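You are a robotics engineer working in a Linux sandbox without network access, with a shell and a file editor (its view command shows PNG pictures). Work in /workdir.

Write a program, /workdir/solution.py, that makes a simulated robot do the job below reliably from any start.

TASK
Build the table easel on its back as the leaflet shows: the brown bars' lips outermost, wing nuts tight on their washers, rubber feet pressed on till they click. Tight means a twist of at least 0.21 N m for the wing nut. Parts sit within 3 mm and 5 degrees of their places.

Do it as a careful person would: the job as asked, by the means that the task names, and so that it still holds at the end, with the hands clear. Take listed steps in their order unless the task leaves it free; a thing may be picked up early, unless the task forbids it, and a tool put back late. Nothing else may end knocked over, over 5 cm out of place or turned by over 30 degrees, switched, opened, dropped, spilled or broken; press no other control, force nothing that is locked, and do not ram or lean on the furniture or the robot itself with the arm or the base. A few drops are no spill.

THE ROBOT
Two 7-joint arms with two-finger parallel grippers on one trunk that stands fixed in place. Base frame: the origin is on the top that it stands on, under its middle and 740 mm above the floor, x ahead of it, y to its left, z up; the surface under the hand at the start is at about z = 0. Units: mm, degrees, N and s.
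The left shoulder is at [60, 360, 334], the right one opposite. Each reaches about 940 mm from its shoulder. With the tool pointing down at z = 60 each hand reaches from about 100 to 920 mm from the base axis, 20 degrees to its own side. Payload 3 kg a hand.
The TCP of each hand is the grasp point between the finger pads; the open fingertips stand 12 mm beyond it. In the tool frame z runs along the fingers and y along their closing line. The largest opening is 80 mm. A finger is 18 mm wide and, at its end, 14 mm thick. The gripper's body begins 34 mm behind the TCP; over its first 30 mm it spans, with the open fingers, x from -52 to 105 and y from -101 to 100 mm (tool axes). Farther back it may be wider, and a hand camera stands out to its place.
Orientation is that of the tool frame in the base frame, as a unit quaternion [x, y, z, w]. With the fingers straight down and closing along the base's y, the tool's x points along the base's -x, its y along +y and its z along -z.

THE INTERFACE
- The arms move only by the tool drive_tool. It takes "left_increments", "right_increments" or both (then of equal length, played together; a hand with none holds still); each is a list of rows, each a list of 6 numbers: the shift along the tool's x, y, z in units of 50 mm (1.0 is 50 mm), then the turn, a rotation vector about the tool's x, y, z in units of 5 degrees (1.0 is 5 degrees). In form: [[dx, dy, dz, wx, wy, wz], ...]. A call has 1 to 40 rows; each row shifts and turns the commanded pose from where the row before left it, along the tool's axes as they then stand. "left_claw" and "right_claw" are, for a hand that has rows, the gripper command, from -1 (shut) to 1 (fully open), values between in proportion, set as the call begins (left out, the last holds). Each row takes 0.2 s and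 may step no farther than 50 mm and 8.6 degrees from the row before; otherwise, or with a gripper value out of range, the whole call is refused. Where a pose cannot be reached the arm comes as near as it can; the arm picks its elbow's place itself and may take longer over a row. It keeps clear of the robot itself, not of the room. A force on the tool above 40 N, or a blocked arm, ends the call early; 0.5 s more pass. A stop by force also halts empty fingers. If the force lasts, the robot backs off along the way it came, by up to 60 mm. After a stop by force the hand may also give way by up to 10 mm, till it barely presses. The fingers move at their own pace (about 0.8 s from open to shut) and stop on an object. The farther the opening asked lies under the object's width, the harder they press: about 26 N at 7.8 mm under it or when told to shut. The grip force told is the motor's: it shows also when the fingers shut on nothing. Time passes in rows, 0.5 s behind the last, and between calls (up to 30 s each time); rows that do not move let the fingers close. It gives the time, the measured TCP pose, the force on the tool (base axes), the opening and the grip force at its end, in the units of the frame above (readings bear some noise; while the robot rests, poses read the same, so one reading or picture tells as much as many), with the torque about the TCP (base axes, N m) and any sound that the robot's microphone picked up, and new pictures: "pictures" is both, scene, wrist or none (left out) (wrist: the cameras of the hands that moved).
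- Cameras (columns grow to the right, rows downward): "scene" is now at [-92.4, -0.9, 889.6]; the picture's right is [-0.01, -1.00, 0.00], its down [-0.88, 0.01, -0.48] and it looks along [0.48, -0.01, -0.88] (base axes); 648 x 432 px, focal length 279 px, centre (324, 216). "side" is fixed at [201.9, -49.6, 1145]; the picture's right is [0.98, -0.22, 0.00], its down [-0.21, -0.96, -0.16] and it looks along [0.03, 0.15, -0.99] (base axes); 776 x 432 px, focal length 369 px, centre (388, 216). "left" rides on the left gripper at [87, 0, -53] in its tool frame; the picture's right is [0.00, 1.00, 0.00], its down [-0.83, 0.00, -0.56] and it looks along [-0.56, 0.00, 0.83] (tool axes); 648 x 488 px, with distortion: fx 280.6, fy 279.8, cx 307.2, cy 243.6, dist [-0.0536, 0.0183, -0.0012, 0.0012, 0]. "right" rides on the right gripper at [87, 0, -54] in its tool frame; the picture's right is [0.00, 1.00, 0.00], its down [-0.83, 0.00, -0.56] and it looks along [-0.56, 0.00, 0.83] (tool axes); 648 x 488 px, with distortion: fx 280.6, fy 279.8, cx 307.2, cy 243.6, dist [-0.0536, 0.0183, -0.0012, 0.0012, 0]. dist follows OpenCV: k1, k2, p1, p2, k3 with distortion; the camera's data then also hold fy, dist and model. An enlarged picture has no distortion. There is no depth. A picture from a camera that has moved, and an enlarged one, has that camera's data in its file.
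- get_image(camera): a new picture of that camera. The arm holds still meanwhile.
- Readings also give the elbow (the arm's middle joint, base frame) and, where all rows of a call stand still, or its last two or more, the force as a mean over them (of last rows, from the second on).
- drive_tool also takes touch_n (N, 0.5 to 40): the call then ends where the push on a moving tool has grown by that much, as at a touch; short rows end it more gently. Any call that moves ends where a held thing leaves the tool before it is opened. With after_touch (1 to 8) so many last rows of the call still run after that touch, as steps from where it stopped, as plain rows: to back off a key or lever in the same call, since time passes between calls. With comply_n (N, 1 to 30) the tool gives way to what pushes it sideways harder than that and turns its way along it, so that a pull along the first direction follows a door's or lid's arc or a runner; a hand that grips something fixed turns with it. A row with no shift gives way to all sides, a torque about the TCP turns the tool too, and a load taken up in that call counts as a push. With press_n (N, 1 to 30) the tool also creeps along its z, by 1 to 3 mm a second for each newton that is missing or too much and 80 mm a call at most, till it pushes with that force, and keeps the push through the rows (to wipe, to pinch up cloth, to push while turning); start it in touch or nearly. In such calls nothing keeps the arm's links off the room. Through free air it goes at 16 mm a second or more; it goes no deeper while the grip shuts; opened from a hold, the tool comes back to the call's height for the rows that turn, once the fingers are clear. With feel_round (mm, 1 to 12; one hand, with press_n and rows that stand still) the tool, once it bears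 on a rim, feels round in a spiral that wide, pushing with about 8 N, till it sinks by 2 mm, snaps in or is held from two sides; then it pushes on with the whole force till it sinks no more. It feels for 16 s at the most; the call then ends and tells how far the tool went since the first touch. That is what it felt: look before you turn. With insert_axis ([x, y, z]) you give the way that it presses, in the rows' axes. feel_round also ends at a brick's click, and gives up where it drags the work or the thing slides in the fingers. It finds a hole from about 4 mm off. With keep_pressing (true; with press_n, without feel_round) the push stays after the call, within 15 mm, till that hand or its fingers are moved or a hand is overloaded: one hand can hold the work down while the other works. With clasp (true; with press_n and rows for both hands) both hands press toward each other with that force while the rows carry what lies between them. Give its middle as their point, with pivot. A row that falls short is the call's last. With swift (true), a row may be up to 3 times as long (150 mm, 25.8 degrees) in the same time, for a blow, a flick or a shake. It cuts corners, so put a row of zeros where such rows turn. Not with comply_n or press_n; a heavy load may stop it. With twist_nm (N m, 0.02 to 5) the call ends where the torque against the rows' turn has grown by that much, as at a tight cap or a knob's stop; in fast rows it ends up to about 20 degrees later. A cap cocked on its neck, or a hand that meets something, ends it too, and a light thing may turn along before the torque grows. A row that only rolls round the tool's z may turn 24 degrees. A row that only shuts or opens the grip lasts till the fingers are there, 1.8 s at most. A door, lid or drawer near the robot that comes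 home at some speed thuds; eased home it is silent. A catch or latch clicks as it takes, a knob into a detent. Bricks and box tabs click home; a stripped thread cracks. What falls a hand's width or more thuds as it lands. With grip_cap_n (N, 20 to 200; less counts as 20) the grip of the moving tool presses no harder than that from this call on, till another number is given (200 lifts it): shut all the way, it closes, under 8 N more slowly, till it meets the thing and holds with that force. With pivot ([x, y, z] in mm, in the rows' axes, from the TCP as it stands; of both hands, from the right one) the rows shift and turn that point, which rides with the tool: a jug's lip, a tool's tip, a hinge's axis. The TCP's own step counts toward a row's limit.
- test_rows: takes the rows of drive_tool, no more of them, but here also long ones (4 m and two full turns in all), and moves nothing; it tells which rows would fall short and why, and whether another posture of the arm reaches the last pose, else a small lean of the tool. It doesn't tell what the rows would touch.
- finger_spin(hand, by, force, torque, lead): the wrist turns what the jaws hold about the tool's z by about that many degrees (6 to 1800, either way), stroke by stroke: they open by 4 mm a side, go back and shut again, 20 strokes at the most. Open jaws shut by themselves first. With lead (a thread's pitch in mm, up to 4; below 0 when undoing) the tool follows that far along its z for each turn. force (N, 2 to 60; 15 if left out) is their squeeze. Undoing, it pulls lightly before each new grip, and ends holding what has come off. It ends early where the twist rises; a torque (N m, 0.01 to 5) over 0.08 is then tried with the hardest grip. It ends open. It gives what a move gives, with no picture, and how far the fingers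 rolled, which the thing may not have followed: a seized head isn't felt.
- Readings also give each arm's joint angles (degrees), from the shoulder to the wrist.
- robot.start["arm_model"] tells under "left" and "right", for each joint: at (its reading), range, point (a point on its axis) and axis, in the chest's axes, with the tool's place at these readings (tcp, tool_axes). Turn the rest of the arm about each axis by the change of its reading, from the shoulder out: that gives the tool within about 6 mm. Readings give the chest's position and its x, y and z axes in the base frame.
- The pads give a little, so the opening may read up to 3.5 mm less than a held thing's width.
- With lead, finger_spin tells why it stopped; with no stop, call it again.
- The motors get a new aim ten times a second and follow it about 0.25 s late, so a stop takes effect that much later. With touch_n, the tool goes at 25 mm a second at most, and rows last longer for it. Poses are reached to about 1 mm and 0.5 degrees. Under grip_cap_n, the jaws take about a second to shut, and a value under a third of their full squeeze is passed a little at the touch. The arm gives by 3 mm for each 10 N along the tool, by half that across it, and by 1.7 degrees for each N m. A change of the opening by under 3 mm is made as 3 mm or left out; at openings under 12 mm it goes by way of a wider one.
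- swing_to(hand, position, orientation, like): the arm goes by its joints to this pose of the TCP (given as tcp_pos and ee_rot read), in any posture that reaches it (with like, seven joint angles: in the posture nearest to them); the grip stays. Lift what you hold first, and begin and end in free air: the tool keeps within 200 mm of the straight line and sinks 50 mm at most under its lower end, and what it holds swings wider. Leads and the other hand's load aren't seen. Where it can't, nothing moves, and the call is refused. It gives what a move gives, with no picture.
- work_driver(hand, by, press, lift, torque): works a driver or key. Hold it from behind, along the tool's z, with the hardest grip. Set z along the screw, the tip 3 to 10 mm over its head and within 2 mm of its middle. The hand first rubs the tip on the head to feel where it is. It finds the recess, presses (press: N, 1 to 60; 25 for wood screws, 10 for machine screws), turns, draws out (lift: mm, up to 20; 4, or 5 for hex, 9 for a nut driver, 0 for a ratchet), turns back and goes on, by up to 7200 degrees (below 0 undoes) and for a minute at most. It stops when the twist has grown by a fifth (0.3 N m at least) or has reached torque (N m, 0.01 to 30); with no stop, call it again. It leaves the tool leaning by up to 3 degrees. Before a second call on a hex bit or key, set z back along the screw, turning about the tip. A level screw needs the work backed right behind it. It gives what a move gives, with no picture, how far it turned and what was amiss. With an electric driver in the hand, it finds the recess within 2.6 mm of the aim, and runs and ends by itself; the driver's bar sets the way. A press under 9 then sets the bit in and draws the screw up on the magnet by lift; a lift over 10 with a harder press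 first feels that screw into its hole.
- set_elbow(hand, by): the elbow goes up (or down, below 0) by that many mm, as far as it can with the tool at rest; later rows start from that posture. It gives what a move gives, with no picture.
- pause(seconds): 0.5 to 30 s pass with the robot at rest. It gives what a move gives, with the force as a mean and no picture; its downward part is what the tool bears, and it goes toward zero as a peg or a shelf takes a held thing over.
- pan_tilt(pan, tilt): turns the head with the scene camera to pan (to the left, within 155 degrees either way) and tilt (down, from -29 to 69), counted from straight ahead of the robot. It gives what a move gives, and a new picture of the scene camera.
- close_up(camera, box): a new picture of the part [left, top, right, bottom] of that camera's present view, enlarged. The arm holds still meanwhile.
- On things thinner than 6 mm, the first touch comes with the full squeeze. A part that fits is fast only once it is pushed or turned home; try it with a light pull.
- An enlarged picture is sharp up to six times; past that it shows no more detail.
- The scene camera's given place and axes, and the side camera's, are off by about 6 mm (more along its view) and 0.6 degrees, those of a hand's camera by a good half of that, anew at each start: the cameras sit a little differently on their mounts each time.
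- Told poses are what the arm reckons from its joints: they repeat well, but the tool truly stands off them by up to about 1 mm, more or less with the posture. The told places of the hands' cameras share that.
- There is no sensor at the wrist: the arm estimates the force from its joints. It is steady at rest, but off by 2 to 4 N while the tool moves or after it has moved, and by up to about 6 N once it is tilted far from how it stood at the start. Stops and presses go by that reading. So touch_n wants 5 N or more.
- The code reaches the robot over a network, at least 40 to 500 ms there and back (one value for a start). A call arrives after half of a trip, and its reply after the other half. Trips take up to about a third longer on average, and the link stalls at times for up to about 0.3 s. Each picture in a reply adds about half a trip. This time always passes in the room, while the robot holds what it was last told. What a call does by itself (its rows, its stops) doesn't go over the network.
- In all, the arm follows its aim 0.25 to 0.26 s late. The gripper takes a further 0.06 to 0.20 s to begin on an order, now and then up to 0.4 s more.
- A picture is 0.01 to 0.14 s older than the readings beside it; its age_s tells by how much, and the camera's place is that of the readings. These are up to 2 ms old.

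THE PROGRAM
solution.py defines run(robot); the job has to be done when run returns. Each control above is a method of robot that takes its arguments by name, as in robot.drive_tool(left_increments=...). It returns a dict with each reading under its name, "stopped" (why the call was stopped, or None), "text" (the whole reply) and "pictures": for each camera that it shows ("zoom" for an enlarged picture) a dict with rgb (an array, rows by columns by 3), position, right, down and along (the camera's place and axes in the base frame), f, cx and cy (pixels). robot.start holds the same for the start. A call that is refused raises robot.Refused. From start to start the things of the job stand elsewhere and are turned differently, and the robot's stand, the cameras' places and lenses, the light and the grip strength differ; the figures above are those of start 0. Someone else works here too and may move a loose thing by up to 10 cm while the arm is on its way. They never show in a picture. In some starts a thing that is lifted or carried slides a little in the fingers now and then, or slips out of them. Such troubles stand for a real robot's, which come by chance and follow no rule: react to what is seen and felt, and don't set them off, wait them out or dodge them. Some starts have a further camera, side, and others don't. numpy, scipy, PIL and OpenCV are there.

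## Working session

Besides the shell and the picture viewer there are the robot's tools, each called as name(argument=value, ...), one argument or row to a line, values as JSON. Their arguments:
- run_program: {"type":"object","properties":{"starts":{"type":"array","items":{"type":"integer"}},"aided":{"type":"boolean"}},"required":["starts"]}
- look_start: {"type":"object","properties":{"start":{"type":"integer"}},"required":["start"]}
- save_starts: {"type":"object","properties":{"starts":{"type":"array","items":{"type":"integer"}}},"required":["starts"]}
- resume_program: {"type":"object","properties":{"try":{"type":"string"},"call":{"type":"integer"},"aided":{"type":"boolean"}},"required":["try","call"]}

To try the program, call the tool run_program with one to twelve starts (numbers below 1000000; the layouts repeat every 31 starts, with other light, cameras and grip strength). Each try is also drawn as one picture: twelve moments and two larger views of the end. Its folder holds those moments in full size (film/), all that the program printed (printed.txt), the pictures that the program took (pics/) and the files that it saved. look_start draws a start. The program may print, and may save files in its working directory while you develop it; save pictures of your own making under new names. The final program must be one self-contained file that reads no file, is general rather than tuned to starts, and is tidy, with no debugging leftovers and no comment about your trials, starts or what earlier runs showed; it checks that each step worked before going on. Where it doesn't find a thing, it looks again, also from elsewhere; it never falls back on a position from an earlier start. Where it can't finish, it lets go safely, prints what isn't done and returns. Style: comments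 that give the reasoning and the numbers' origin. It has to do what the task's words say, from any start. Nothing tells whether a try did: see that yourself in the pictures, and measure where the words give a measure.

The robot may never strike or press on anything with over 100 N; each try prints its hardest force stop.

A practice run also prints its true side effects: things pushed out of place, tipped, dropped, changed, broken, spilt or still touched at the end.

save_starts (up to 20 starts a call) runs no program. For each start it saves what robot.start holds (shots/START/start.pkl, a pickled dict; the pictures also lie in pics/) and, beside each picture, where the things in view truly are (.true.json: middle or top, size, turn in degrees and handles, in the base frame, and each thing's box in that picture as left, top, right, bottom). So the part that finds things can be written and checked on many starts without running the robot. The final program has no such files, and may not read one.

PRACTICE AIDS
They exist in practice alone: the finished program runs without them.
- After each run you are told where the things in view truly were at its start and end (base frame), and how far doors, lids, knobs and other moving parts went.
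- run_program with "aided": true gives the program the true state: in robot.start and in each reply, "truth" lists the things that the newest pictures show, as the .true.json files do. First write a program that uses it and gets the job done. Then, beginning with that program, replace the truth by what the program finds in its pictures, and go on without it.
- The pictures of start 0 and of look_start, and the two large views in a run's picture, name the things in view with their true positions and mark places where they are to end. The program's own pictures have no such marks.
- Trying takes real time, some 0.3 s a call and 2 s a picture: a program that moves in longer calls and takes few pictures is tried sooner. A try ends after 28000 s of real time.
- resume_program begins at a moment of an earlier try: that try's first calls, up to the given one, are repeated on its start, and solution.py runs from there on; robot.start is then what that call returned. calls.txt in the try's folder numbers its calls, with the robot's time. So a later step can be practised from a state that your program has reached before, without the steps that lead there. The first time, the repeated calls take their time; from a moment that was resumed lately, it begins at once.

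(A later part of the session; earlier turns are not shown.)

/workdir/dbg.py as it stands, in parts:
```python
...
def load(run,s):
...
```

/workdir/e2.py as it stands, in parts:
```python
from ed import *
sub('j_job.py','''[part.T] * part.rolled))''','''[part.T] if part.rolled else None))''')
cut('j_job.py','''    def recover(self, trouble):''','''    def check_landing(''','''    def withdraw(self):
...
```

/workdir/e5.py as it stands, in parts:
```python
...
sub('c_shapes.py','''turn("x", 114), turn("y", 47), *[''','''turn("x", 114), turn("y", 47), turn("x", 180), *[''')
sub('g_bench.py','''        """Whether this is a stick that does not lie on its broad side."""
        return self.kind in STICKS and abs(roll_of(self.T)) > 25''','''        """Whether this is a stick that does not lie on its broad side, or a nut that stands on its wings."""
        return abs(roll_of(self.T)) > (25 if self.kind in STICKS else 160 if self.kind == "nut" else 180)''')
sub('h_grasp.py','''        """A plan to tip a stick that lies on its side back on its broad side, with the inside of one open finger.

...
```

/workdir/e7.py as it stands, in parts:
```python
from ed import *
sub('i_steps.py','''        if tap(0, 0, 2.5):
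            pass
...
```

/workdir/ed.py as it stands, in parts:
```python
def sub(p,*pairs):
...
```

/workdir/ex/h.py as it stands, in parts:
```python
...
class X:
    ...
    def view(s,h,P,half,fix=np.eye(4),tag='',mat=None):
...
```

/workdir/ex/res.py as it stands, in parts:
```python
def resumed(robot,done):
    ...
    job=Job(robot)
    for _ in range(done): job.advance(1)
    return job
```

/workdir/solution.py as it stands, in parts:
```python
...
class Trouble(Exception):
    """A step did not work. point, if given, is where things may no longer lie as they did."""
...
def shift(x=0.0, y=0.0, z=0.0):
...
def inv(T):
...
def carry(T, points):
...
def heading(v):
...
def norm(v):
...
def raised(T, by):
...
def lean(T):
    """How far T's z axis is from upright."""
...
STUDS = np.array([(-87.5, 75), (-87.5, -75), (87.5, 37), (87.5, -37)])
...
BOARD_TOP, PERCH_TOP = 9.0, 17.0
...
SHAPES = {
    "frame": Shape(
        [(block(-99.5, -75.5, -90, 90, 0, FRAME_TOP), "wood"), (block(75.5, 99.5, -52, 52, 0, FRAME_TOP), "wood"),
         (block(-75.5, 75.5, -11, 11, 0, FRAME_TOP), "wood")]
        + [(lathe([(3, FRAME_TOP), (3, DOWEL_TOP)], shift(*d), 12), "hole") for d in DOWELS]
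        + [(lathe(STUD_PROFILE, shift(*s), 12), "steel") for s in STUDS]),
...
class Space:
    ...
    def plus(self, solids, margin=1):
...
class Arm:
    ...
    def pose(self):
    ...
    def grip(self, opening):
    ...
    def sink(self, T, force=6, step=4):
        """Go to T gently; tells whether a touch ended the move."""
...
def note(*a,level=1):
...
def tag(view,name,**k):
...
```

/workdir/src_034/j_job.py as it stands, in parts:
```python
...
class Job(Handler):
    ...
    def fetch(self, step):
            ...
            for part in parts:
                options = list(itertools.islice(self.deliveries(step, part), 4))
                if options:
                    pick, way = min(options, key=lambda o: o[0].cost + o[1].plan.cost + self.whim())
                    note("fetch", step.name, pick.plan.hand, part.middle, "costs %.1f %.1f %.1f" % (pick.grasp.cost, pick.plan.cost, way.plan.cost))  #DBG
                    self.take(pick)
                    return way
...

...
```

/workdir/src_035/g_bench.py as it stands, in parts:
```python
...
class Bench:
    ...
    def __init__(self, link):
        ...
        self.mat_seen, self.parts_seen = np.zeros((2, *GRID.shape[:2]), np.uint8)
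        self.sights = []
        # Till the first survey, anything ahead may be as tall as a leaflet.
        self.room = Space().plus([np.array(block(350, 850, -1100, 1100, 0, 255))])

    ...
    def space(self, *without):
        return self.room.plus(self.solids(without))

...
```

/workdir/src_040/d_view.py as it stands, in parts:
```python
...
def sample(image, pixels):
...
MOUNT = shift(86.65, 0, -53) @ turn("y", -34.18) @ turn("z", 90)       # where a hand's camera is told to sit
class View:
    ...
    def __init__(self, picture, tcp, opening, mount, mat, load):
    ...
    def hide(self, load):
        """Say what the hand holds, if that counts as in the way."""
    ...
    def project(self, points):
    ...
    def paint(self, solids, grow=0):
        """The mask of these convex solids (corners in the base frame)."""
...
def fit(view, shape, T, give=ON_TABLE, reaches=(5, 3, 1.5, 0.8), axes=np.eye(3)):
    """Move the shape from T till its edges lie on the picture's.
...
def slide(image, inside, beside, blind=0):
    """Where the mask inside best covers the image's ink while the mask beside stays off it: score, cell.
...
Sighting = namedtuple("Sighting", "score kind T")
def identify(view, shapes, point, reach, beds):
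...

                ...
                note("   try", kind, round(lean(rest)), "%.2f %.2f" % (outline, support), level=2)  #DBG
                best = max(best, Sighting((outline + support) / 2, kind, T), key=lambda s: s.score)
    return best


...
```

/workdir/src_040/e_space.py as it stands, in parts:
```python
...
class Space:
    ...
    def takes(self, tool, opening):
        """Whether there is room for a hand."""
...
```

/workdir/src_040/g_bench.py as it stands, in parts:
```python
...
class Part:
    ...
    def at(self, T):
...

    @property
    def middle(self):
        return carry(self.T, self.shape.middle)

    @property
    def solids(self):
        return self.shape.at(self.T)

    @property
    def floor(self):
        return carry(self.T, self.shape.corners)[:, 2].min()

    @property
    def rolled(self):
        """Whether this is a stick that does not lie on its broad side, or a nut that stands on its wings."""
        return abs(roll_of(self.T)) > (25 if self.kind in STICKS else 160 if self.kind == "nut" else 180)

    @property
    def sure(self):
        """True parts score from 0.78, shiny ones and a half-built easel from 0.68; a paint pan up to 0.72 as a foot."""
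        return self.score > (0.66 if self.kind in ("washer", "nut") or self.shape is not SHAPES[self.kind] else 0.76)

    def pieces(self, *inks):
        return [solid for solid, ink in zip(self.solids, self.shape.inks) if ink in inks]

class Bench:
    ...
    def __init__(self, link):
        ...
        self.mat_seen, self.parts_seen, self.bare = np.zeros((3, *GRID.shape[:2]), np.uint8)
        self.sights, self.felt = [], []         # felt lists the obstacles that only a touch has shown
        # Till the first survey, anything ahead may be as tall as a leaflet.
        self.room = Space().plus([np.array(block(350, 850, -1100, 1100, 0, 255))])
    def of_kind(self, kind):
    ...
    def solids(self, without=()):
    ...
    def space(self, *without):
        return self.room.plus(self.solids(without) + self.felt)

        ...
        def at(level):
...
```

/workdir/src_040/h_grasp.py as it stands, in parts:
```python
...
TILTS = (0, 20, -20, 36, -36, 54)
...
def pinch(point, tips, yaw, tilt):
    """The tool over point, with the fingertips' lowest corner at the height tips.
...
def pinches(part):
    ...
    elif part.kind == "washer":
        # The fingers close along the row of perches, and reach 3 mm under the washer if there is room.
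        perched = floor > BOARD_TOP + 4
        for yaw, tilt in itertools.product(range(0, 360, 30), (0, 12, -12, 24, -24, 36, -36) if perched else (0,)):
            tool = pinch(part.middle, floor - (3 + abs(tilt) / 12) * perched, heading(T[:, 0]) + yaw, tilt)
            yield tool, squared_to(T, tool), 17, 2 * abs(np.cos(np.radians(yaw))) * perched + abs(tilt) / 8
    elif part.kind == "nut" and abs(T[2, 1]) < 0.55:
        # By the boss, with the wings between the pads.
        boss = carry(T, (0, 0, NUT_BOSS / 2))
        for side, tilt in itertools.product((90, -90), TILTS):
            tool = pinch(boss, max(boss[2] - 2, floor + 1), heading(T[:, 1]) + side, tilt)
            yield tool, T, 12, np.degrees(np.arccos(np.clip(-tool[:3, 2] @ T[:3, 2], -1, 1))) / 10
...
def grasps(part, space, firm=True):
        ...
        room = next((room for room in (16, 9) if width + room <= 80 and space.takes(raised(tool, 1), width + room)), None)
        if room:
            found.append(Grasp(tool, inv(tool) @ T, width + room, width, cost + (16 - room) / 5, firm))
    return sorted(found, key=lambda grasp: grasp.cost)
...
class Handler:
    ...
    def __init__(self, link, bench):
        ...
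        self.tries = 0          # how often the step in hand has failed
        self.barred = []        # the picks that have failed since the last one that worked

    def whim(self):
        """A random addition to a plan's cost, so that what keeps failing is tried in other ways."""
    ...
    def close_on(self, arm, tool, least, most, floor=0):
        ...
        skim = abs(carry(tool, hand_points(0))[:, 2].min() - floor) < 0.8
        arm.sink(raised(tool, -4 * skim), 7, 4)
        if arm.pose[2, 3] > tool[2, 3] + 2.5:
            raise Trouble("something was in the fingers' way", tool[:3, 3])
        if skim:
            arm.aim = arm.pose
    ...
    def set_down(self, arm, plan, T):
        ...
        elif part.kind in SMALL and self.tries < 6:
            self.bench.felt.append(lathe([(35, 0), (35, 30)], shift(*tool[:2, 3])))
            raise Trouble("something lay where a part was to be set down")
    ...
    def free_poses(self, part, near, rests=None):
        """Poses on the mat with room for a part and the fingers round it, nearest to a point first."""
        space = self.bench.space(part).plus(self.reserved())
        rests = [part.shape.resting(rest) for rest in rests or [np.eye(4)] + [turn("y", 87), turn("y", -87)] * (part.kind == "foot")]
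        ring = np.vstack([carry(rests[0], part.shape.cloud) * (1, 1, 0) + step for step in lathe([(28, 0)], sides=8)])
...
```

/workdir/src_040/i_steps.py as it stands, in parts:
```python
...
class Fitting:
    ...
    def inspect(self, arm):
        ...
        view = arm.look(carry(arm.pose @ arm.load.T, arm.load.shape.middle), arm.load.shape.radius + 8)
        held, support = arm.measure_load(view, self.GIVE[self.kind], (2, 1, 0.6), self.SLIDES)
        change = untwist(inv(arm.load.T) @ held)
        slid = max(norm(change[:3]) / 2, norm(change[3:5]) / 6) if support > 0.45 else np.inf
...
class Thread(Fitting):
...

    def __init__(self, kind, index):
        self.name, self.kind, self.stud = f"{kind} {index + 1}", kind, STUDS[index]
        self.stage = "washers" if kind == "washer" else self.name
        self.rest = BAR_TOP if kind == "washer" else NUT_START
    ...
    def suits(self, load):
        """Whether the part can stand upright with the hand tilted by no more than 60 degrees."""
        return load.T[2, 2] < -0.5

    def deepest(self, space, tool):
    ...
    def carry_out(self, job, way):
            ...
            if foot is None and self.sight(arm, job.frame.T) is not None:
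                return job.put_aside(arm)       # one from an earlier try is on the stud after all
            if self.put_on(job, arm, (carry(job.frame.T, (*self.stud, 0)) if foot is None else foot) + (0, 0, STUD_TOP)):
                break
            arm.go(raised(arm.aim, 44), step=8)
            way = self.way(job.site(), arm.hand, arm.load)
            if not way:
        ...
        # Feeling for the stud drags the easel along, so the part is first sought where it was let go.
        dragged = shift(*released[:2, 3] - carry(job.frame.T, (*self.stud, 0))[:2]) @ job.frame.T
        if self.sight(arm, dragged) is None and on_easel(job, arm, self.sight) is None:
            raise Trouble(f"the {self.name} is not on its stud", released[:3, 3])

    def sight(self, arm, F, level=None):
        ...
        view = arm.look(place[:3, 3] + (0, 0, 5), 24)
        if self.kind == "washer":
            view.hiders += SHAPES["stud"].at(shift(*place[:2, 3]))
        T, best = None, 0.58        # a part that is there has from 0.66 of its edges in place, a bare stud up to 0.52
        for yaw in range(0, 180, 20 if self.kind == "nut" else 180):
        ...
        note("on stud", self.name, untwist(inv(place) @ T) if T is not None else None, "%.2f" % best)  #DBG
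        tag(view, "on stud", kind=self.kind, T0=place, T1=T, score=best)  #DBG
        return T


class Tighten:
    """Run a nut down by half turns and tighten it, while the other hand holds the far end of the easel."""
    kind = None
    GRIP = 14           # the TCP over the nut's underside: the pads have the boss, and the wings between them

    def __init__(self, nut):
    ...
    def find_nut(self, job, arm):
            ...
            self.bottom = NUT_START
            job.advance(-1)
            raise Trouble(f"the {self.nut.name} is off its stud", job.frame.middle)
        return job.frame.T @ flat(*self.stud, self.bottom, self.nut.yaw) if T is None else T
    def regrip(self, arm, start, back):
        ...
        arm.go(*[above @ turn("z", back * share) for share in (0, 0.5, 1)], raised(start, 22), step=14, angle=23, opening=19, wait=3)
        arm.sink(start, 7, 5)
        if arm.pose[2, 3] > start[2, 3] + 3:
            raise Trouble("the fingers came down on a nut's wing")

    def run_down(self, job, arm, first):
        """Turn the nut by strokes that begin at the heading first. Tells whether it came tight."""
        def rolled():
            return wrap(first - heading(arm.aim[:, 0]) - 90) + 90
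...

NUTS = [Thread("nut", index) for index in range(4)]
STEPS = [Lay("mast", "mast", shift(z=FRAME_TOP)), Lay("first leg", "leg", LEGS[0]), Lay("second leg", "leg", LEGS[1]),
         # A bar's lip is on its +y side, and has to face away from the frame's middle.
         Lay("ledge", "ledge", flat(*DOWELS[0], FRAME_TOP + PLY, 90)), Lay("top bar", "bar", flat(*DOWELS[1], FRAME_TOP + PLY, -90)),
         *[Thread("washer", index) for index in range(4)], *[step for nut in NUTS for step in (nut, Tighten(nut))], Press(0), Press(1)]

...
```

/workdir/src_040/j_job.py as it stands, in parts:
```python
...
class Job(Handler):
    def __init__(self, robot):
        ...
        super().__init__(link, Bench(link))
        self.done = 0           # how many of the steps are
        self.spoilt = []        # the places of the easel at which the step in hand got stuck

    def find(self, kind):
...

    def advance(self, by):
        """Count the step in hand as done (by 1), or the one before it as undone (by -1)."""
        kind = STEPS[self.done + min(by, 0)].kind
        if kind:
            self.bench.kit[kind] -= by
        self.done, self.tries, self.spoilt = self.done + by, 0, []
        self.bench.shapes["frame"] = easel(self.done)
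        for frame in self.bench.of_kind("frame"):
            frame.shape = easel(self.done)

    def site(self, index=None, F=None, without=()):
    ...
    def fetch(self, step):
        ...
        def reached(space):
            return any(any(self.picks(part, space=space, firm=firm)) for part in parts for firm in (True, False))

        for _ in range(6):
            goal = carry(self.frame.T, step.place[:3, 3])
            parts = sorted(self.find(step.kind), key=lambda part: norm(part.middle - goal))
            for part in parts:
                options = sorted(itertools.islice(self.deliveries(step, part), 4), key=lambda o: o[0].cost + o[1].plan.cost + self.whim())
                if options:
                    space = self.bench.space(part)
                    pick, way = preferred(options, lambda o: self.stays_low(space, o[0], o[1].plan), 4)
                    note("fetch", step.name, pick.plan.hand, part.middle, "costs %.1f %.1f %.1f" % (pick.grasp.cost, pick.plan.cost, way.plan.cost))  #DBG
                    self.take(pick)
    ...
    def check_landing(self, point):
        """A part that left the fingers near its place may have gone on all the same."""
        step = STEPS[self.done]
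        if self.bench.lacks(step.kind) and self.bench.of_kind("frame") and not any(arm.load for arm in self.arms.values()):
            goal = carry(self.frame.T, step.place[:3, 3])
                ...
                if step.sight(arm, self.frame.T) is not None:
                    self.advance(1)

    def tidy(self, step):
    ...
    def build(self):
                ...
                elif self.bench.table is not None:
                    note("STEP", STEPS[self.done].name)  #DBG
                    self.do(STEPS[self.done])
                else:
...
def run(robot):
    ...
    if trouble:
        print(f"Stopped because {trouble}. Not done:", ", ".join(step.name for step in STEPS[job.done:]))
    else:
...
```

```bash
cd /workdir && cat > e8.py <<'EOF'
from ed import *
# felt obstacles only bar set-downs
sub('g_bench.py','''        self.sights, self.felt = [], []         # felt lists the obstacles that only a touch has shown
''','''        self.sights = []
''','''self.room.plus(self.solids(without) + self.felt)''','''self.room.plus(self.solids(without))''')
sub('h_grasp.py','''        self.barred = []        # the picks that have failed since the last one that worked
''','''        self.barred = []        # the picks that have failed since the last one that worked
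        self.shunned = []       # solids round the spots where a part was to be set down, and touched something early
''','''self.bench.felt.append(''','''self.shunned.append(''',
'''self.bench.space(part).plus(self.reserved())''','''self.bench.space(part).plus(self.reserved() + self.shunned)''',
'''        # The fingers close along the row of perches, and reach 3 mm under the washer if there is room.
        perched = floor > BOARD_TOP + 4
        for yaw, tilt in itertools.product(range(0, 360, 30), (0, 12, -12, 24, -24, 36, -36) if perched else (0,)):
            tool = pinch(part.middle, floor - (3 + abs(tilt) / 12) * perched, heading(T[:, 0]) + yaw, tilt)
            yield tool, squared_to(T, tool), 17, 2 * abs(np.cos(np.radians(yaw))) * perched + abs(tilt) / 8
''','''        # On its perch the fingers close along the row, and reach 3 mm under it. A camera that is lowered far sees it edge on.
        perched = abs(floor - PERCH_TOP) < 1.5
        for yaw, tilt in itertools.product(range(0, 360, 30), (0, 12, -12, 24, -24, 36, -36) if perched else (0,)):
            tool = pinch(part.middle, floor - (3 + abs(tilt) / 12) * perched, heading(T[:, 0]) + yaw, tilt)
            yield tool, squared_to(T, tool), 17, 2 * abs(np.cos(np.radians(yaw))) * perched + abs(tilt) / 8 + 3 * (tilt < -20)
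''',
'''        for side, tilt in itertools.product((90, -90), TILTS):
            tool = pinch(boss,''','''        for side, tilt in itertools.product((90, -90), TILTS + (45,)):
            tool = pinch(boss,''',
'''        arm.sink(raised(tool, -4 * skim), 7, 4)
        if arm.pose[2, 3] > tool[2, 3] + 2.5:
            raise Trouble("something was in the fingers' way", tool[:3, 3])
''','''        for _ in range(2):      # the told force strays while the joints turn fast, so one touch proves nothing
            arm.sink(raised(tool, -4 * skim), 7, 4)
            if arm.pose[2, 3] < tool[2, 3] + 2.5:
                break
        else:
            raise Trouble("something was in the fingers' way", tool[:3, 3])
''')
sub('d_view.py','''                best = max(best, Sighting((outline + support) / 2, kind, T), key=lambda s: s.score)
''','''                # From above, a nut on its wings looks much like an upright one, and it is far rarer.
                rare = kind == "nut" and lean(rest) > 170
                best = max(best, Sighting((outline + support) / 2 - 0.06 * rare, kind, T), key=lambda s: s.score)
''')
sub('i_steps.py','''        held, support = arm.measure_load(view, self.GIVE[self.kind], (2, 1, 0.6), self.SLIDES)
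''','''        # Seen end on, a foot's outline is the same however it is tilted, so it would fit many a slide.
        end_on = self.kind == "foot" and abs((inv(MOUNT) @ arm.load.T)[2, 2]) > 0.8
        held, support = arm.measure_load(view, self.GIVE[self.kind], (2, 1, 0.6), () if end_on else self.SLIDES)
''',
'''    def __init__(self, kind, index):
        self.name, self.kind, self.stud = f"{kind} {index + 1}", kind, STUDS[index]
''','''    def __init__(self, kind, index, washer=None):
        self.name, self.kind, self.stud, self.washer = f"{kind} {index + 1}", kind, STUDS[index], washer
''',
'''        """Whether the part can stand upright with the hand tilted by no more than 60 degrees."""
        return load.T[2, 2] < -0.5
''','''        """Whether the part can stand upright with the hand tilted by no more than 40 degrees; past that it hides the stud."""
        return load.T[2, 2] < -0.76
''',
'''                return job.put_aside(arm)       # one from an earlier try is on the stud after all
''','''                return job.put_aside(arm)       # one from an earlier try is on the stud after all
            if foot is not None and self.washer and self.washer.sight(arm, self.dragged(job.frame.T, foot)) is None:
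                job.undo(self.washer)
                raise Trouble(f"the {self.washer.name} is off its stud", foot)
''',
'''        dragged = shift(*released[:2, 3] - carry(job.frame.T, (*self.stud, 0))[:2]) @ job.frame.T
        if self.sight(arm, dragged) is None and on_easel(job, arm, self.sight) is None:
            raise Trouble(f"the {self.name} is not on its stud", released[:3, 3])
''','''        if self.sight(arm, self.dragged(job.frame.T, released[:3, 3])) is None and on_easel(job, arm, self.sight) is None:
            raise Trouble(f"the {self.name} is not on its stud", released[:3, 3])

    def dragged(self, F, point):
        """The easel's pose F, shifted so that this stud is under the point."""
        return shift(*(point - carry(F, (*self.stud, 0)))[:2]) @ F
''',
'''        if self.kind == "washer":
            view.hiders += SHAPES["stud"].at(shift(*place[:2, 3]))
        T, best''','''        if sample(view.paint(view.hiders), view.project(place[None, :3, 3]))[0] > 0.5:
            return None
        if self.kind == "washer":
            view.hiders += SHAPES["stud"].at(shift(*place[:2, 3]))
        T, best''',
'''        tag(view, "on stud", kind=self.kind, T0=place, T1=T, score=best)  #DBG
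        return T
''','''        tag(view, "on stud", kind=self.kind, T0=place, T1=T, score=best)  #DBG
        if T is not None and self.kind == "washer":     # it could as well lie beside the stud
            view.hide(arm.load)
            stud, support = fit(view, SHAPES["stud"], shift(*T[:2, 3]), np.array([3, 3, 0, 0, 0, 0.0]), (3, 2, 1, 0.6))
            note("through", (stud - T)[:2, 3], "%.2f" % support)  #DBG
            if support < 0.5 or norm((stud - T)[:2, 3]) > 1.5:
                return None
        return T
''',
'''            job.advance(-1)
''','''            job.undo(self.nut)
''',
'''        arm.sink(start, 7, 5)
        if arm.pose[2, 3] > start[2, 3] + 3:
            raise Trouble("the fingers came down on a nut's wing")
''','''        arm.sink(start, 7, 5)
        if arm.pose[2, 3] > start[2, 3] + 2:    # at some headings a corner of the open fingers just meets a bar's lip
            arm.grip(15.5)
            arm.sink(start, 7, 5)
        if arm.pose[2, 3] > start[2, 3] + 3:
            raise Trouble("the fingers came down on a nut's wing")
''',
'''NUTS = [Thread("nut", index) for index in range(4)]
''','''WASHERS = [Thread("washer", index) for index in range(4)]
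NUTS = [Thread("nut", index, washer) for index, washer in enumerate(WASHERS)]
''','''*[Thread("washer", index) for index in range(4)], *[step''','''*WASHERS, *[step''')
sub('j_job.py','''        self.done = 0           # how many of the steps are
''','''        self.done = 0           # how many of the steps are
        self.again = None       # one of them that has to be done again before the next
''',
'''    def advance(self, by):
        """Count the step in hand as done (by 1), or the one before it as undone (by -1)."""
        kind = STEPS[self.done + min(by, 0)].kind
        if kind:
            self.bench.kit[kind] -= by
        self.done, self.tries, self.spoilt = self.done + by, 0, []
        self.bench.shapes["frame"] = easel(self.done)
        for frame in self.bench.of_kind("frame"):
            frame.shape = easel(self.done)
''','''    @property
    def step(self):
        return self.again or STEPS[self.done]

    def turn_to(self, done, again=None):
        self.done, self.again, self.tries, self.spoilt = done, again, 0, []
        self.bench.shapes["frame"] = easel(done)
        for frame in self.bench.of_kind("frame"):
            frame.shape = easel(done)

    def advance(self):
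        """Count the step in hand as done."""
        if self.step.kind:
            self.bench.kit[self.step.kind] -= 1
        self.turn_to(self.done + (not self.again))

    def undo(self, step):
        """Count an earlier step as undone, as its part has come off."""
        self.bench.kit[step.kind] += 1
        if step is STEPS[self.done - 1]:
            self.turn_to(self.done - 1)
        else:
            self.turn_to(self.done, step)
''',
'''                options = sorted(itertools.islice(self.deliveries(step, part), 4), key=lambda o: o[0].cost + o[1].plan.cost + self.whim())
                if options:
                    space = self.bench.space(part)
                    pick, way = preferred(options, lambda o: self.stays_low(space, o[0], o[1].plan), 4)
''','''                options = list(itertools.islice(self.deliveries(step, part), 4))
                if options:
                    space = self.bench.space(part)
                    pick, way = min(options, key=lambda option: cost(*option))
''',
'''            return any(any(self.picks(part, space=space, firm=firm)) for part in parts for firm in (True, False))
''','''            return any(any(self.picks(part, space=space, firm=firm)) for part in parts for firm in (True, False))

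        def cost(pick, way):
            return pick.cost + way.plan.cost + 3 * (not self.stays_low(self.bench.space(pick.part), pick, way.plan)) + self.whim()
''','''                    space = self.bench.space(part)
                    pick, way = min(''','''                    pick, way = min(''',
'''        step = STEPS[self.done]
        if self.bench.lacks''','''        step = self.step
        if self.bench.lacks''',
'''                    self.advance(1)
''','''                    self.advance()
''','''        self.advance(1)
''','''        self.advance()
''','''STEPS[self.done].name)  #DBG
                    self.do(STEPS[self.done])''','''self.step.name)  #DBG
                    self.do(self.step)''',
'''", ".join(step.name for step in STEPS[job.done:]))''','''", ".join(step.name for step in [job.again, *STEPS[job.done:]] if step))''')
EOF
python e8.py && sed -i 's/job.advance(1)/job.advance()/' dry.py ex/*.py && python build.py && grep -n "advance\|felt\|preferred" solution.py; cat ex/res.py; cat ex/r3.py | head -30
```

```text
1758:def preferred(options, good, most):
1933:        option = preferred(options(), lambda option: self.stays_low(space, *option[:2]), 10 if part.kind in WOOD else 4)
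2537:    def advance(self):
2730:                    self.advance()
2755:        self.advance()

def resumed(robot,done):
    pics={h:robot.get_image(camera=h)['pictures'][h] for h in HANDS}
    robot.start=dict(robot.pause(seconds=0.5)); robot.start['pictures']=pics
    job=Job(robot)
    for _ in range(done): job.advance()
    return job

def main(robot):
    job=resumed(robot,2); B=job.bench; B.survey()
    def tip(kind):
        for _ in range(4):
            part=next((p for p in B.of_kind(kind) if p.rolled),None)
            note('STATE',kind,[(round(roll_of(p.T)),p.middle.round()) for p in B.of_kind(kind)])
            if not part: return
            try:
                if not (job.improve(STEPS[2],part,np.array([300,0,0.])) or job.uncover(part)): note('cannot'); return
            except Trouble as t:
                note('TROUBLE',t); job.recover(t)
    tip('bar')
```

```bash
cd /workdir && cat > e9.py <<'EOF'
from ed import *
sub('g_bench.py','''    @property
    def rolled(self):
''','''    @property
    def perched(self):
        return abs(self.floor - PERCH_TOP) < 1.5

    @property
    def rolled(self):
''')
sub('h_grasp.py','''        perched = abs(floor - PERCH_TOP) < 1.5
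''','''        perched = part.perched
''','''        if room:
            found.append(''','''        # Fingers that skim along what a washer lies on must come down on that; from beside it they would grip it too.
        if room and (part.kind != "washer" or part.perched or not space.takes(raised(tool, -3), width + room)):
            found.append(''')
EOF
python e9.py && python - <<'EOF'
from dbg import *
c=load(40,281)
F=[d['T1'] for d in c['views'] if d['name']=='locate' and d['kind']=='frame' and d['n']<=460][-1]
d=[d for d in c['views'] if d['n']==459][0]
print(F.round(2), carry(F,(*STUDS[3],0)), d['T0'][:3,3], d['tool'][:3,3])
print(carry(F,(*STUDS[3]+(-2,13),0))-carry(F,(*STUDS[3],0)))
EOF
```

```text
[[ -0.86   0.5    0.   251.21]
 [ -0.5   -0.86   0.    81.06]
 [  0.     0.     1.     0.  ]
 [  0.     0.     0.     1.  ]] [156.95  69.16   0.  ] [157.28  68.98  92.6 ] [157.5  68.9 103.5]
[  8.25 -10.24   0.  ]
```

```bash
cd /workdir; ls; ls ex; wc -l src/*; cat ex/res.py; cat ex/r3.py 2>/dev/null | head -60
```

```text
build.py
d0.txt
d1.txt
dbg.py
dry.py
e1.py
e2.py
e3.py
e4.py
e5.py
e6.py
e7.py
e8.py
e9.py
ed.py
ex
fix0.pkl
fix_r0.pkl
fixes023.pkl
lay.py
lg
mont.py
mp.py
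o1
o2
p0.prof
pics
probes.pkl
runs
seat023.pkl
sh.py
shots
show.py
sol029.py
solution.py
sp
src
src_034
src_035
src_036
src_040
src_0700
st.pkl
st16.pkl
st23.pkl
st27.pkl
start0
stops.pkl
t.py
t10.py
t11.py
t12.py
t13.py
t14.py
t15.py
t16.py
t17.py
t18.py
t19.py
t2.py
t20.py
t21.py
t22.py
t23.py
t24.py
t25.py
t26.py
t27.py
t28.py
t29.py
t3.py
t30.py
t31.py
t32.py
t33.py
t34.py
t35.py
t4.py
t40.py
t41.py
t42.py
t43.py
t44.py
t45.py
t46.py
t47.py
t48.py
t49.py
t5.py
t50.py
t51.py
t52.py
t6.py
t7.py
t8.py
t9.py
t_bundle.py
base.py
cap.py
e1.py
e2.py
e3.py
e4.py
e5.py
fix0.py
h.py
kin.py
log.py
p1.py
p2.py
p3.py
p4.py
p5.py
p6.py
p7.py
r1.py
r2.py
r3.py
res.py
sk.py
sv.py
sv2.py
sv3.py
   116 src/a_base.py
   148 src/b_arm.py
   130 src/c_shapes.py
   376 src/d_view.py
   134 src/e_space.py
   413 src/f_move.py
   299 src/g_bench.py
   393 src/h_grasp.py
   522 src/i_steps.py
   311 src/j_job.py
  2842 total

def resumed(robot,done):
    pics={h:robot.get_image(camera=h)['pictures'][h] for h in HANDS}
    robot.start=dict(robot.pause(seconds=0.5)); robot.start['pictures']=pics
    job=Job(robot)
    for _ in range(done): job.advance()
    return job

def main(robot):
    job=resumed(robot,2); B=job.bench; B.survey()
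    def tip(kind):
        for _ in range(4):
            part=next((p for p in B.of_kind(kind) if p.rolled),None)
            note('STATE',kind,[(round(roll_of(p.T)),p.middle.round()) for p in B.of_kind(kind)])
            if not part: return
            try:
                if not (job.improve(STEPS[2],part,np.array([300,0,0.])) or job.uncover(part)): note('cannot'); return
            except Trouble as t:
                note('TROUBLE',t); job.recover(t)
    tip('bar')
```

```bash
cd /workdir; cat src/j_job.py
```

```text
# ---------------------------------------------------------------- the job

def label(hand, load):
    """A key that is the same where a part sits alike in the same hand."""
    return hand, None if load is None else (load.T.round(1) + 0.0).tobytes()


def plain_offers(kind):
    """As Job.offers, for a part that has first been set down where it is easily taken."""
    return [list(itertools.product(HANDS, sample_loads(kind)))]


class Job(Handler):
    def __init__(self, robot):
        link = Link(robot)
        super().__init__(link, Bench(link))
        self.done = 0           # how many of the steps are
        self.again = None       # one of them that has to be done again before the next
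        self.spoilt = []        # the places of the easel at which the step in hand got stuck

    def find(self, kind):
        """The loose parts of a kind, the surest first; if none is known, the whole table is looked over again."""
        if not self.bench.of_kind(kind):
            self.bench.survey()
        parts = self.bench.of_kind(kind)
        if not parts:
            raise Trouble(f"no {kind} is to be seen")
        return [part for part in parts if part.sure] or sorted(parts, key=lambda part: -part.score)

    @property
    def frame(self):
        return self.find("frame")[0]

    @property
    def step(self):
        return self.again or STEPS[self.done]

    def turn_to(self, done, again=None):
        self.done, self.again, self.tries, self.spoilt = done, again, 0, []
        self.bench.shapes["frame"] = easel(done)
        for frame in self.bench.of_kind("frame"):
            frame.shape = easel(done)

    def advance(self):
        """Count the step in hand as done."""
        if self.step.kind:
            self.bench.kit[self.step.kind] -= 1
        self.turn_to(self.done + (not self.again))

    def undo(self, step):
        """Count an earlier step as undone, as its part has come off."""
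        self.bench.kit[step.kind] += 1
        if step is STEPS[self.done - 1]:
            self.turn_to(self.done - 1)
        else:
            self.turn_to(self.done, step)

    def site(self, index=None, F=None, without=()):
        """The room as it will be at a step, with the easel at F."""
        index, F = self.done if index is None else index, self.frame.T if F is None else F
        used_up = {step.kind for step in STEPS[self.done:index + 1]} - {step.kind for step in STEPS[index + 1:]}
        loose = self.bench.space(*without, *[part for part in self.bench.parts if part.kind in used_up | {"frame"}])
        return Site(F, loose, loose.plus(easel(index).at(F)))

    def offers(self, kind):
        """For each loose part of a kind, the plainest ways in which it can sit in a hand, as (hand, load)."""
        step, space, found = next(step for step in STEPS if step.kind == kind), self.bench.space(self.frame), []
        for part in self.find(kind) if self.bench.of_kind(kind) else ():
            picks = {}
            for pick in self.picks(part, lambda hand, load: step.suits(load) and label(hand, load) not in picks, space):
                picks[label(pick.plan.hand, part.at(pick.grasp.held))] = pick
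                if len(picks) == 5:
                    break
            found.append([(pick.plan.hand, part.at(pick.grasp.held)) for pick in picks.values()
                          if pick.cost < min(pick.cost for pick in picks.values()) + 2.5] or plain_offers(kind)[0])
        return found or plain_offers(kind)

    def lasts(self, F, most, limit, offers, quorum):
        """How many of the coming steps, up to most, can be done with the easel at F and no more awkwardly than limit.

        quorum is all or any: with which of the parts that are on offer a step has to be possible.
        """
        def able(hand, load):
            if label(hand, load) not in known:
                way = step.way(site, hand, load)
                known[label(hand, load)] = way and max(plan.cost for plan in way if plan) < limit
            return known[label(hand, load)]

        for count, step in enumerate(STEPS[self.done:self.done + most]):
            site, known = self.site(self.done + count, F), {}
            if not quorum(any(itertools.starmap(able, offer)) for offer in offers(step.kind)):
                return count
        return most

    def workplaces(self, roomy=True):
        """Free poses for the easel, from the middle of the strip that both arms reach outward."""
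        space, shape, yaw_now = self.bench.space(self.frame), easel(self.done), heading(self.frame.T[:, 0])
        outline = np.vstack([shape.cloud[::3] * (1, 1, 0) + step for step in lathe([(12, 0)], sides=4)])
        spots = sorted(itertools.product(range(200, 480, 25), range(-600, 440, 40), range(0, 360, 30)),
                       key=lambda s: abs(s[0] - 305) / 60 + abs(s[1]) / 100 + abs(wrap(s[2] - yaw_now)) / 200)
        # In a roomy place the finished easel leaves room for a hand at each small part that still has to be taken up.
        middle = shift(350)
        finished = Space().plus(easel(len(STEPS)).at(middle), 6)
        tools = [[pick.grasp.tool for pick in itertools.islice(self.picks(part, space=space), 8)]
                 for part in self.bench.parts if part.kind in SMALL and roomy]
        for x, y, yaw in spots:
            T = flat(x, y, 0, yaw)
            if (space.headroom(T, outline)[0] >= 0 and self.bench.on_table(carry(T, outline))
                    and all(any(finished.takes(middle @ inv(T) @ raised(tool, 1), 30) for tool in some) for some in tools if some)):
                yield T

    def make_room(self, stuck):
        """Move the easel, if the work is stuck or cannot go on where it lies, to where the most steps can be done."""
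        step, left, now = STEPS[self.done], len(STEPS) - self.done, self.frame.T
        stage = sum(other.stage == step.stage for other in STEPS[self.done:])
        # Before a stage begins all of it should be possible; later the next step will do.
        wanted = stage if STEPS[self.done - 1].stage != step.stage else 1
        offers, self.spoilt = lru_cache(None)(self.offers), self.spoilt + [now] * stuck
        for limit, on_offer, quorum in ((2.5, offers, all), (4, offers, any), (MOST_AWKWARD, offers, any), (MOST_AWKWARD, plain_offers, any)):
            # A move has to be worth it, so the place where it lies is judged more leniently.
            least = 0 if stuck else self.lasts(now, wanted, limit + 1.5, on_offer, quorum if step.kind == "washer" else any)
            if least == wanted:
                return
            places, best, terms = [], least, (on_offer, quorum)
            for F in itertools.islice(self.workplaces(on_offer is offers), 400):
                fresh = all(norm(untwist(inv(T) @ F)) > 25 for T in [now, *self.spoilt])
                count = self.lasts(F, left, limit, *terms) if fresh else 0
                if count > max(best - 2, least):
                    # It will be set down a few mm off, and that must not matter.
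                    for off in (4, -4):
                        count = self.lasts(shift(off, off) @ F, count, limit + 1, *terms)
                    places += [(count, F)] * (count > least)
                    best = max(best, count)
                if best >= min(left, stage + 6) or sum(count >= stage for count, _ in places) > 5:
                    break
            if self.move(self.frame, [F for _, F in sorted(places, key=lambda place: -place[0])]) or least:
                return
        self.barred.clear()
        # Failing all that, a loose part that is in the easel's way has to give way instead.
        zone = Space().plus(self.reserved(), 20)
        intruders = [part for part in self.bench.parts if part.kind not in ("frame", "board") and zone.height(carry(part.T, part.shape.cloud)).any()]
        if not any(self.move(part, self.free_poses(part, part.middle, [part.T] if part.rolled else None)) for part in intruders):
            raise Trouble("no place was found for the easel")

    def deliveries(self, step, part):
        """(pick, way) for the picks after which the same hand can do the step."""
        site, ways = self.site(without=[part]), {}

        def way(hand, load):
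            if label(hand, load) not in ways:
                ways[label(hand, load)] = step.way(site, hand, load)
            return ways[label(hand, load)]

        return ((pick, way(pick.plan.hand, part.at(pick.grasp.held))) for pick in self.picks(part, way))

    def improve(self, step, part, goal):
        """Bring a part that cannot be used as it lies one move nearer to that. Tells whether it did."""
        near = (goal + part.middle) / 2 + (80, 0, 0)
        if part.rolled:
            return self.topple(part) or self.move(part, self.free_poses(part, near, [turn("x", roll_of(part.T))]),
                                                  lambda T: self.sweep_plan(part.at(T)))
        if self.move(part, self.free_poses(part, near), lambda T: any(self.deliveries(step, part.at(T)))):
            return True
        # One that lies on its side in a cramped place first has to come out of there as it lies.
        return lean(part.T) > 30 and self.move(part, self.free_poses(part, near, [part.T]), lambda T: any(self.picks(part.at(T))))

    def uncover(self, part):
        """Move a loose neighbour that keeps the hands off a part. Tells whether there was one."""
        for other in sorted(self.bench.parts, key=lambda other: norm(other.middle - part.middle)):
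            if (other is not part and other.kind not in ("frame", "board") and other.sure
                    and norm(other.middle - part.middle) < other.shape.radius + part.shape.radius + 60
                    and any(self.picks(part, space=self.bench.space(other), firm=False))):
                spots = self.free_poses(other, other.middle, [other.T] if lean(other.T) > 30 else None)
                if self.move(other, (T for T in spots if norm(T[:3, 3] - part.middle) > other.shape.radius + part.shape.radius + 90)):
                    return True
        return False

    def fetch(self, step):
        """Take up a part for the step, and give the way to do it. A part that lies badly is first set down better."""
        def reached(space):
            return any(any(self.picks(part, space=space, firm=firm)) for part in parts for firm in (True, False))

        def cost(pick, way):
            return pick.cost + way.plan.cost + 3 * (not self.stays_low(self.bench.space(pick.part), pick, way.plan)) + self.whim()

        for _ in range(6):
            goal = carry(self.frame.T, step.place[:3, 3])
            parts = sorted(self.find(step.kind), key=lambda part: norm(part.middle - goal))
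            for part in parts:
                options = list(itertools.islice(self.deliveries(step, part), 4))
                if options:
                    pick, way = min(options, key=lambda option: cost(*option))
                    note("fetch", step.name, pick.plan.hand, part.middle, "costs %.1f %.1f %.1f" % (pick.grasp.cost, pick.plan.cost, way.plan.cost))  #DBG
                    self.take(pick)
                    return way
            if any(self.improve(step, part, goal) for part in parts):
                continue
            if self.barred:
                self.barred.clear()
            elif (not self.lasts(self.frame.T, 1, MOST_AWKWARD, plain_offers, any)
                  or (reached(self.bench.space(self.frame)) and not reached(self.bench.space()))):
                self.make_room(True)
            elif not any(map(self.uncover, parts)):
                break
        raise Trouble(f"no {step.kind} could be reached", parts[0].middle)

    def withdraw(self):
        """Let go of what is not being carried, and get both hands up."""
        for arm in self.arms.values():
            arm.aim, arm.anchored = arm.pose, False
            if arm.load is None and arm.aim[2, 3] < LOW:
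                arm.let_go(8)
        self.link.lift(LOW + 14, 10)

    def unload(self):
        for arm in self.arms.values():
            if arm.load is not None:
                self.put_aside(arm)

    def recover(self, trouble):
        """Get both hands up, look again where things may have changed, and set down what the hands carry."""
        self.withdraw()
        self.check_landing(trouble.point)
        if trouble.point is not None:
            self.bench.search(trouble.point)
        self.unload()

    def check_landing(self, point):
        """A part that left the fingers near its place may have gone on all the same."""
        step = self.step
        if self.bench.lacks(step.kind) and self.bench.of_kind("frame") and not any(arm.load for arm in self.arms.values()):
            goal = carry(self.frame.T, step.place[:3, 3])
            near = point is None or norm((goal - point)[:2]) < SHAPES[step.kind].radius + 30
            arm = near and self.bench.overlook(goal, (130, 180, 260))
            if arm:
                self.bench.measure(arm, self.frame)
                if step.sight(arm, self.frame.T) is not None:
                    self.advance()

    def tidy(self, step):
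        """See to it that a part for the step is known, and that none lies loose on the easel."""
        if step.kind and not self.bench.of_kind(step.kind):
            self.bench.survey()
        if step.kind in SMALL and not self.bench.of_kind(step.kind):    # it may have rolled under the easel
            was = self.frame.middle
            self.move(self.frame, (F for F in self.workplaces() if norm(F[:3, 3] - was) > 150))
            self.bench.search(was)
        under = Space().plus(self.frame.solids)
        for part in [part for part in self.bench.parts if part.floor > PLY and part.sure and under.height(part.middle)]:
            self.move(part, self.free_poses(part, part.middle + (80, 0, 0)))

    def do(self, step):
        self.tidy(step)
        self.make_room(self.tries // 3 > len(self.spoilt))      # after every third failure a step is tried in another place
        if step.kind:
            way = self.fetch(step)
        else:
            ways = [step.way(self.site(), hand, None) for hand in HANDS]
            way = min(filter(None, ways), key=lambda way: way.plan.cost + way.holder.cost + self.whim(), default=None)
            if not way:
                raise Trouble("there was no room to turn a nut")
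        step.carry_out(self, way)
        self.advance()

    def build(self):
        """Do the steps in order, with up to 12 tries for each and 60 troubles in all. Gives the one that stopped the work, if any did."""
        trouble, troubles = None, 0
        while self.done < len(STEPS) and self.tries < 12 and troubles < 60:
            try:
                if trouble:
                    self.recover(trouble)
                elif self.bench.table is not None:
                    note("STEP", self.step.name)  #DBG
                    self.do(self.step)
                else:
                    self.bench.survey()
                trouble = None
            except (Trouble, ValueError, cv2.error) as caught:      # a picture that no fit can use is a failed try as well
                note("TROUBLE", caught)  #DBG
                points = [getattr(event, "point", None) for event in (caught, trouble)]
                # What was not looked at again after the last trouble still has to be.
                trouble = Trouble(str(caught), next((point for point in points if point is not None), None))
                troubles, self.tries = troubles + 1, self.tries + 1
        return trouble

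    def stand_back(self):
        """Set down what the hands still carry, and take them well clear."""
        def park():
            for arm in [*self.arms.values()] * 2:       # one may have to wait for the other
                arm.park(self.bench.space())

        for action in (self.withdraw, self.unload, park):
            try:
                action()
            except Trouble as trouble:
                print(f"While standing back, {trouble}.")


def run(robot):
    job = Job(robot)
    try:
        trouble = job.build()
    finally:
        job.stand_back()
    if trouble:
        print(f"Stopped because {trouble}. Not done:", ", ".join(step.name for step in [job.again, *STEPS[job.done:]] if step))
    else:
        print("The easel is built.")
    note("RESULT", job.done, len(STEPS), trouble)  #DBG
```

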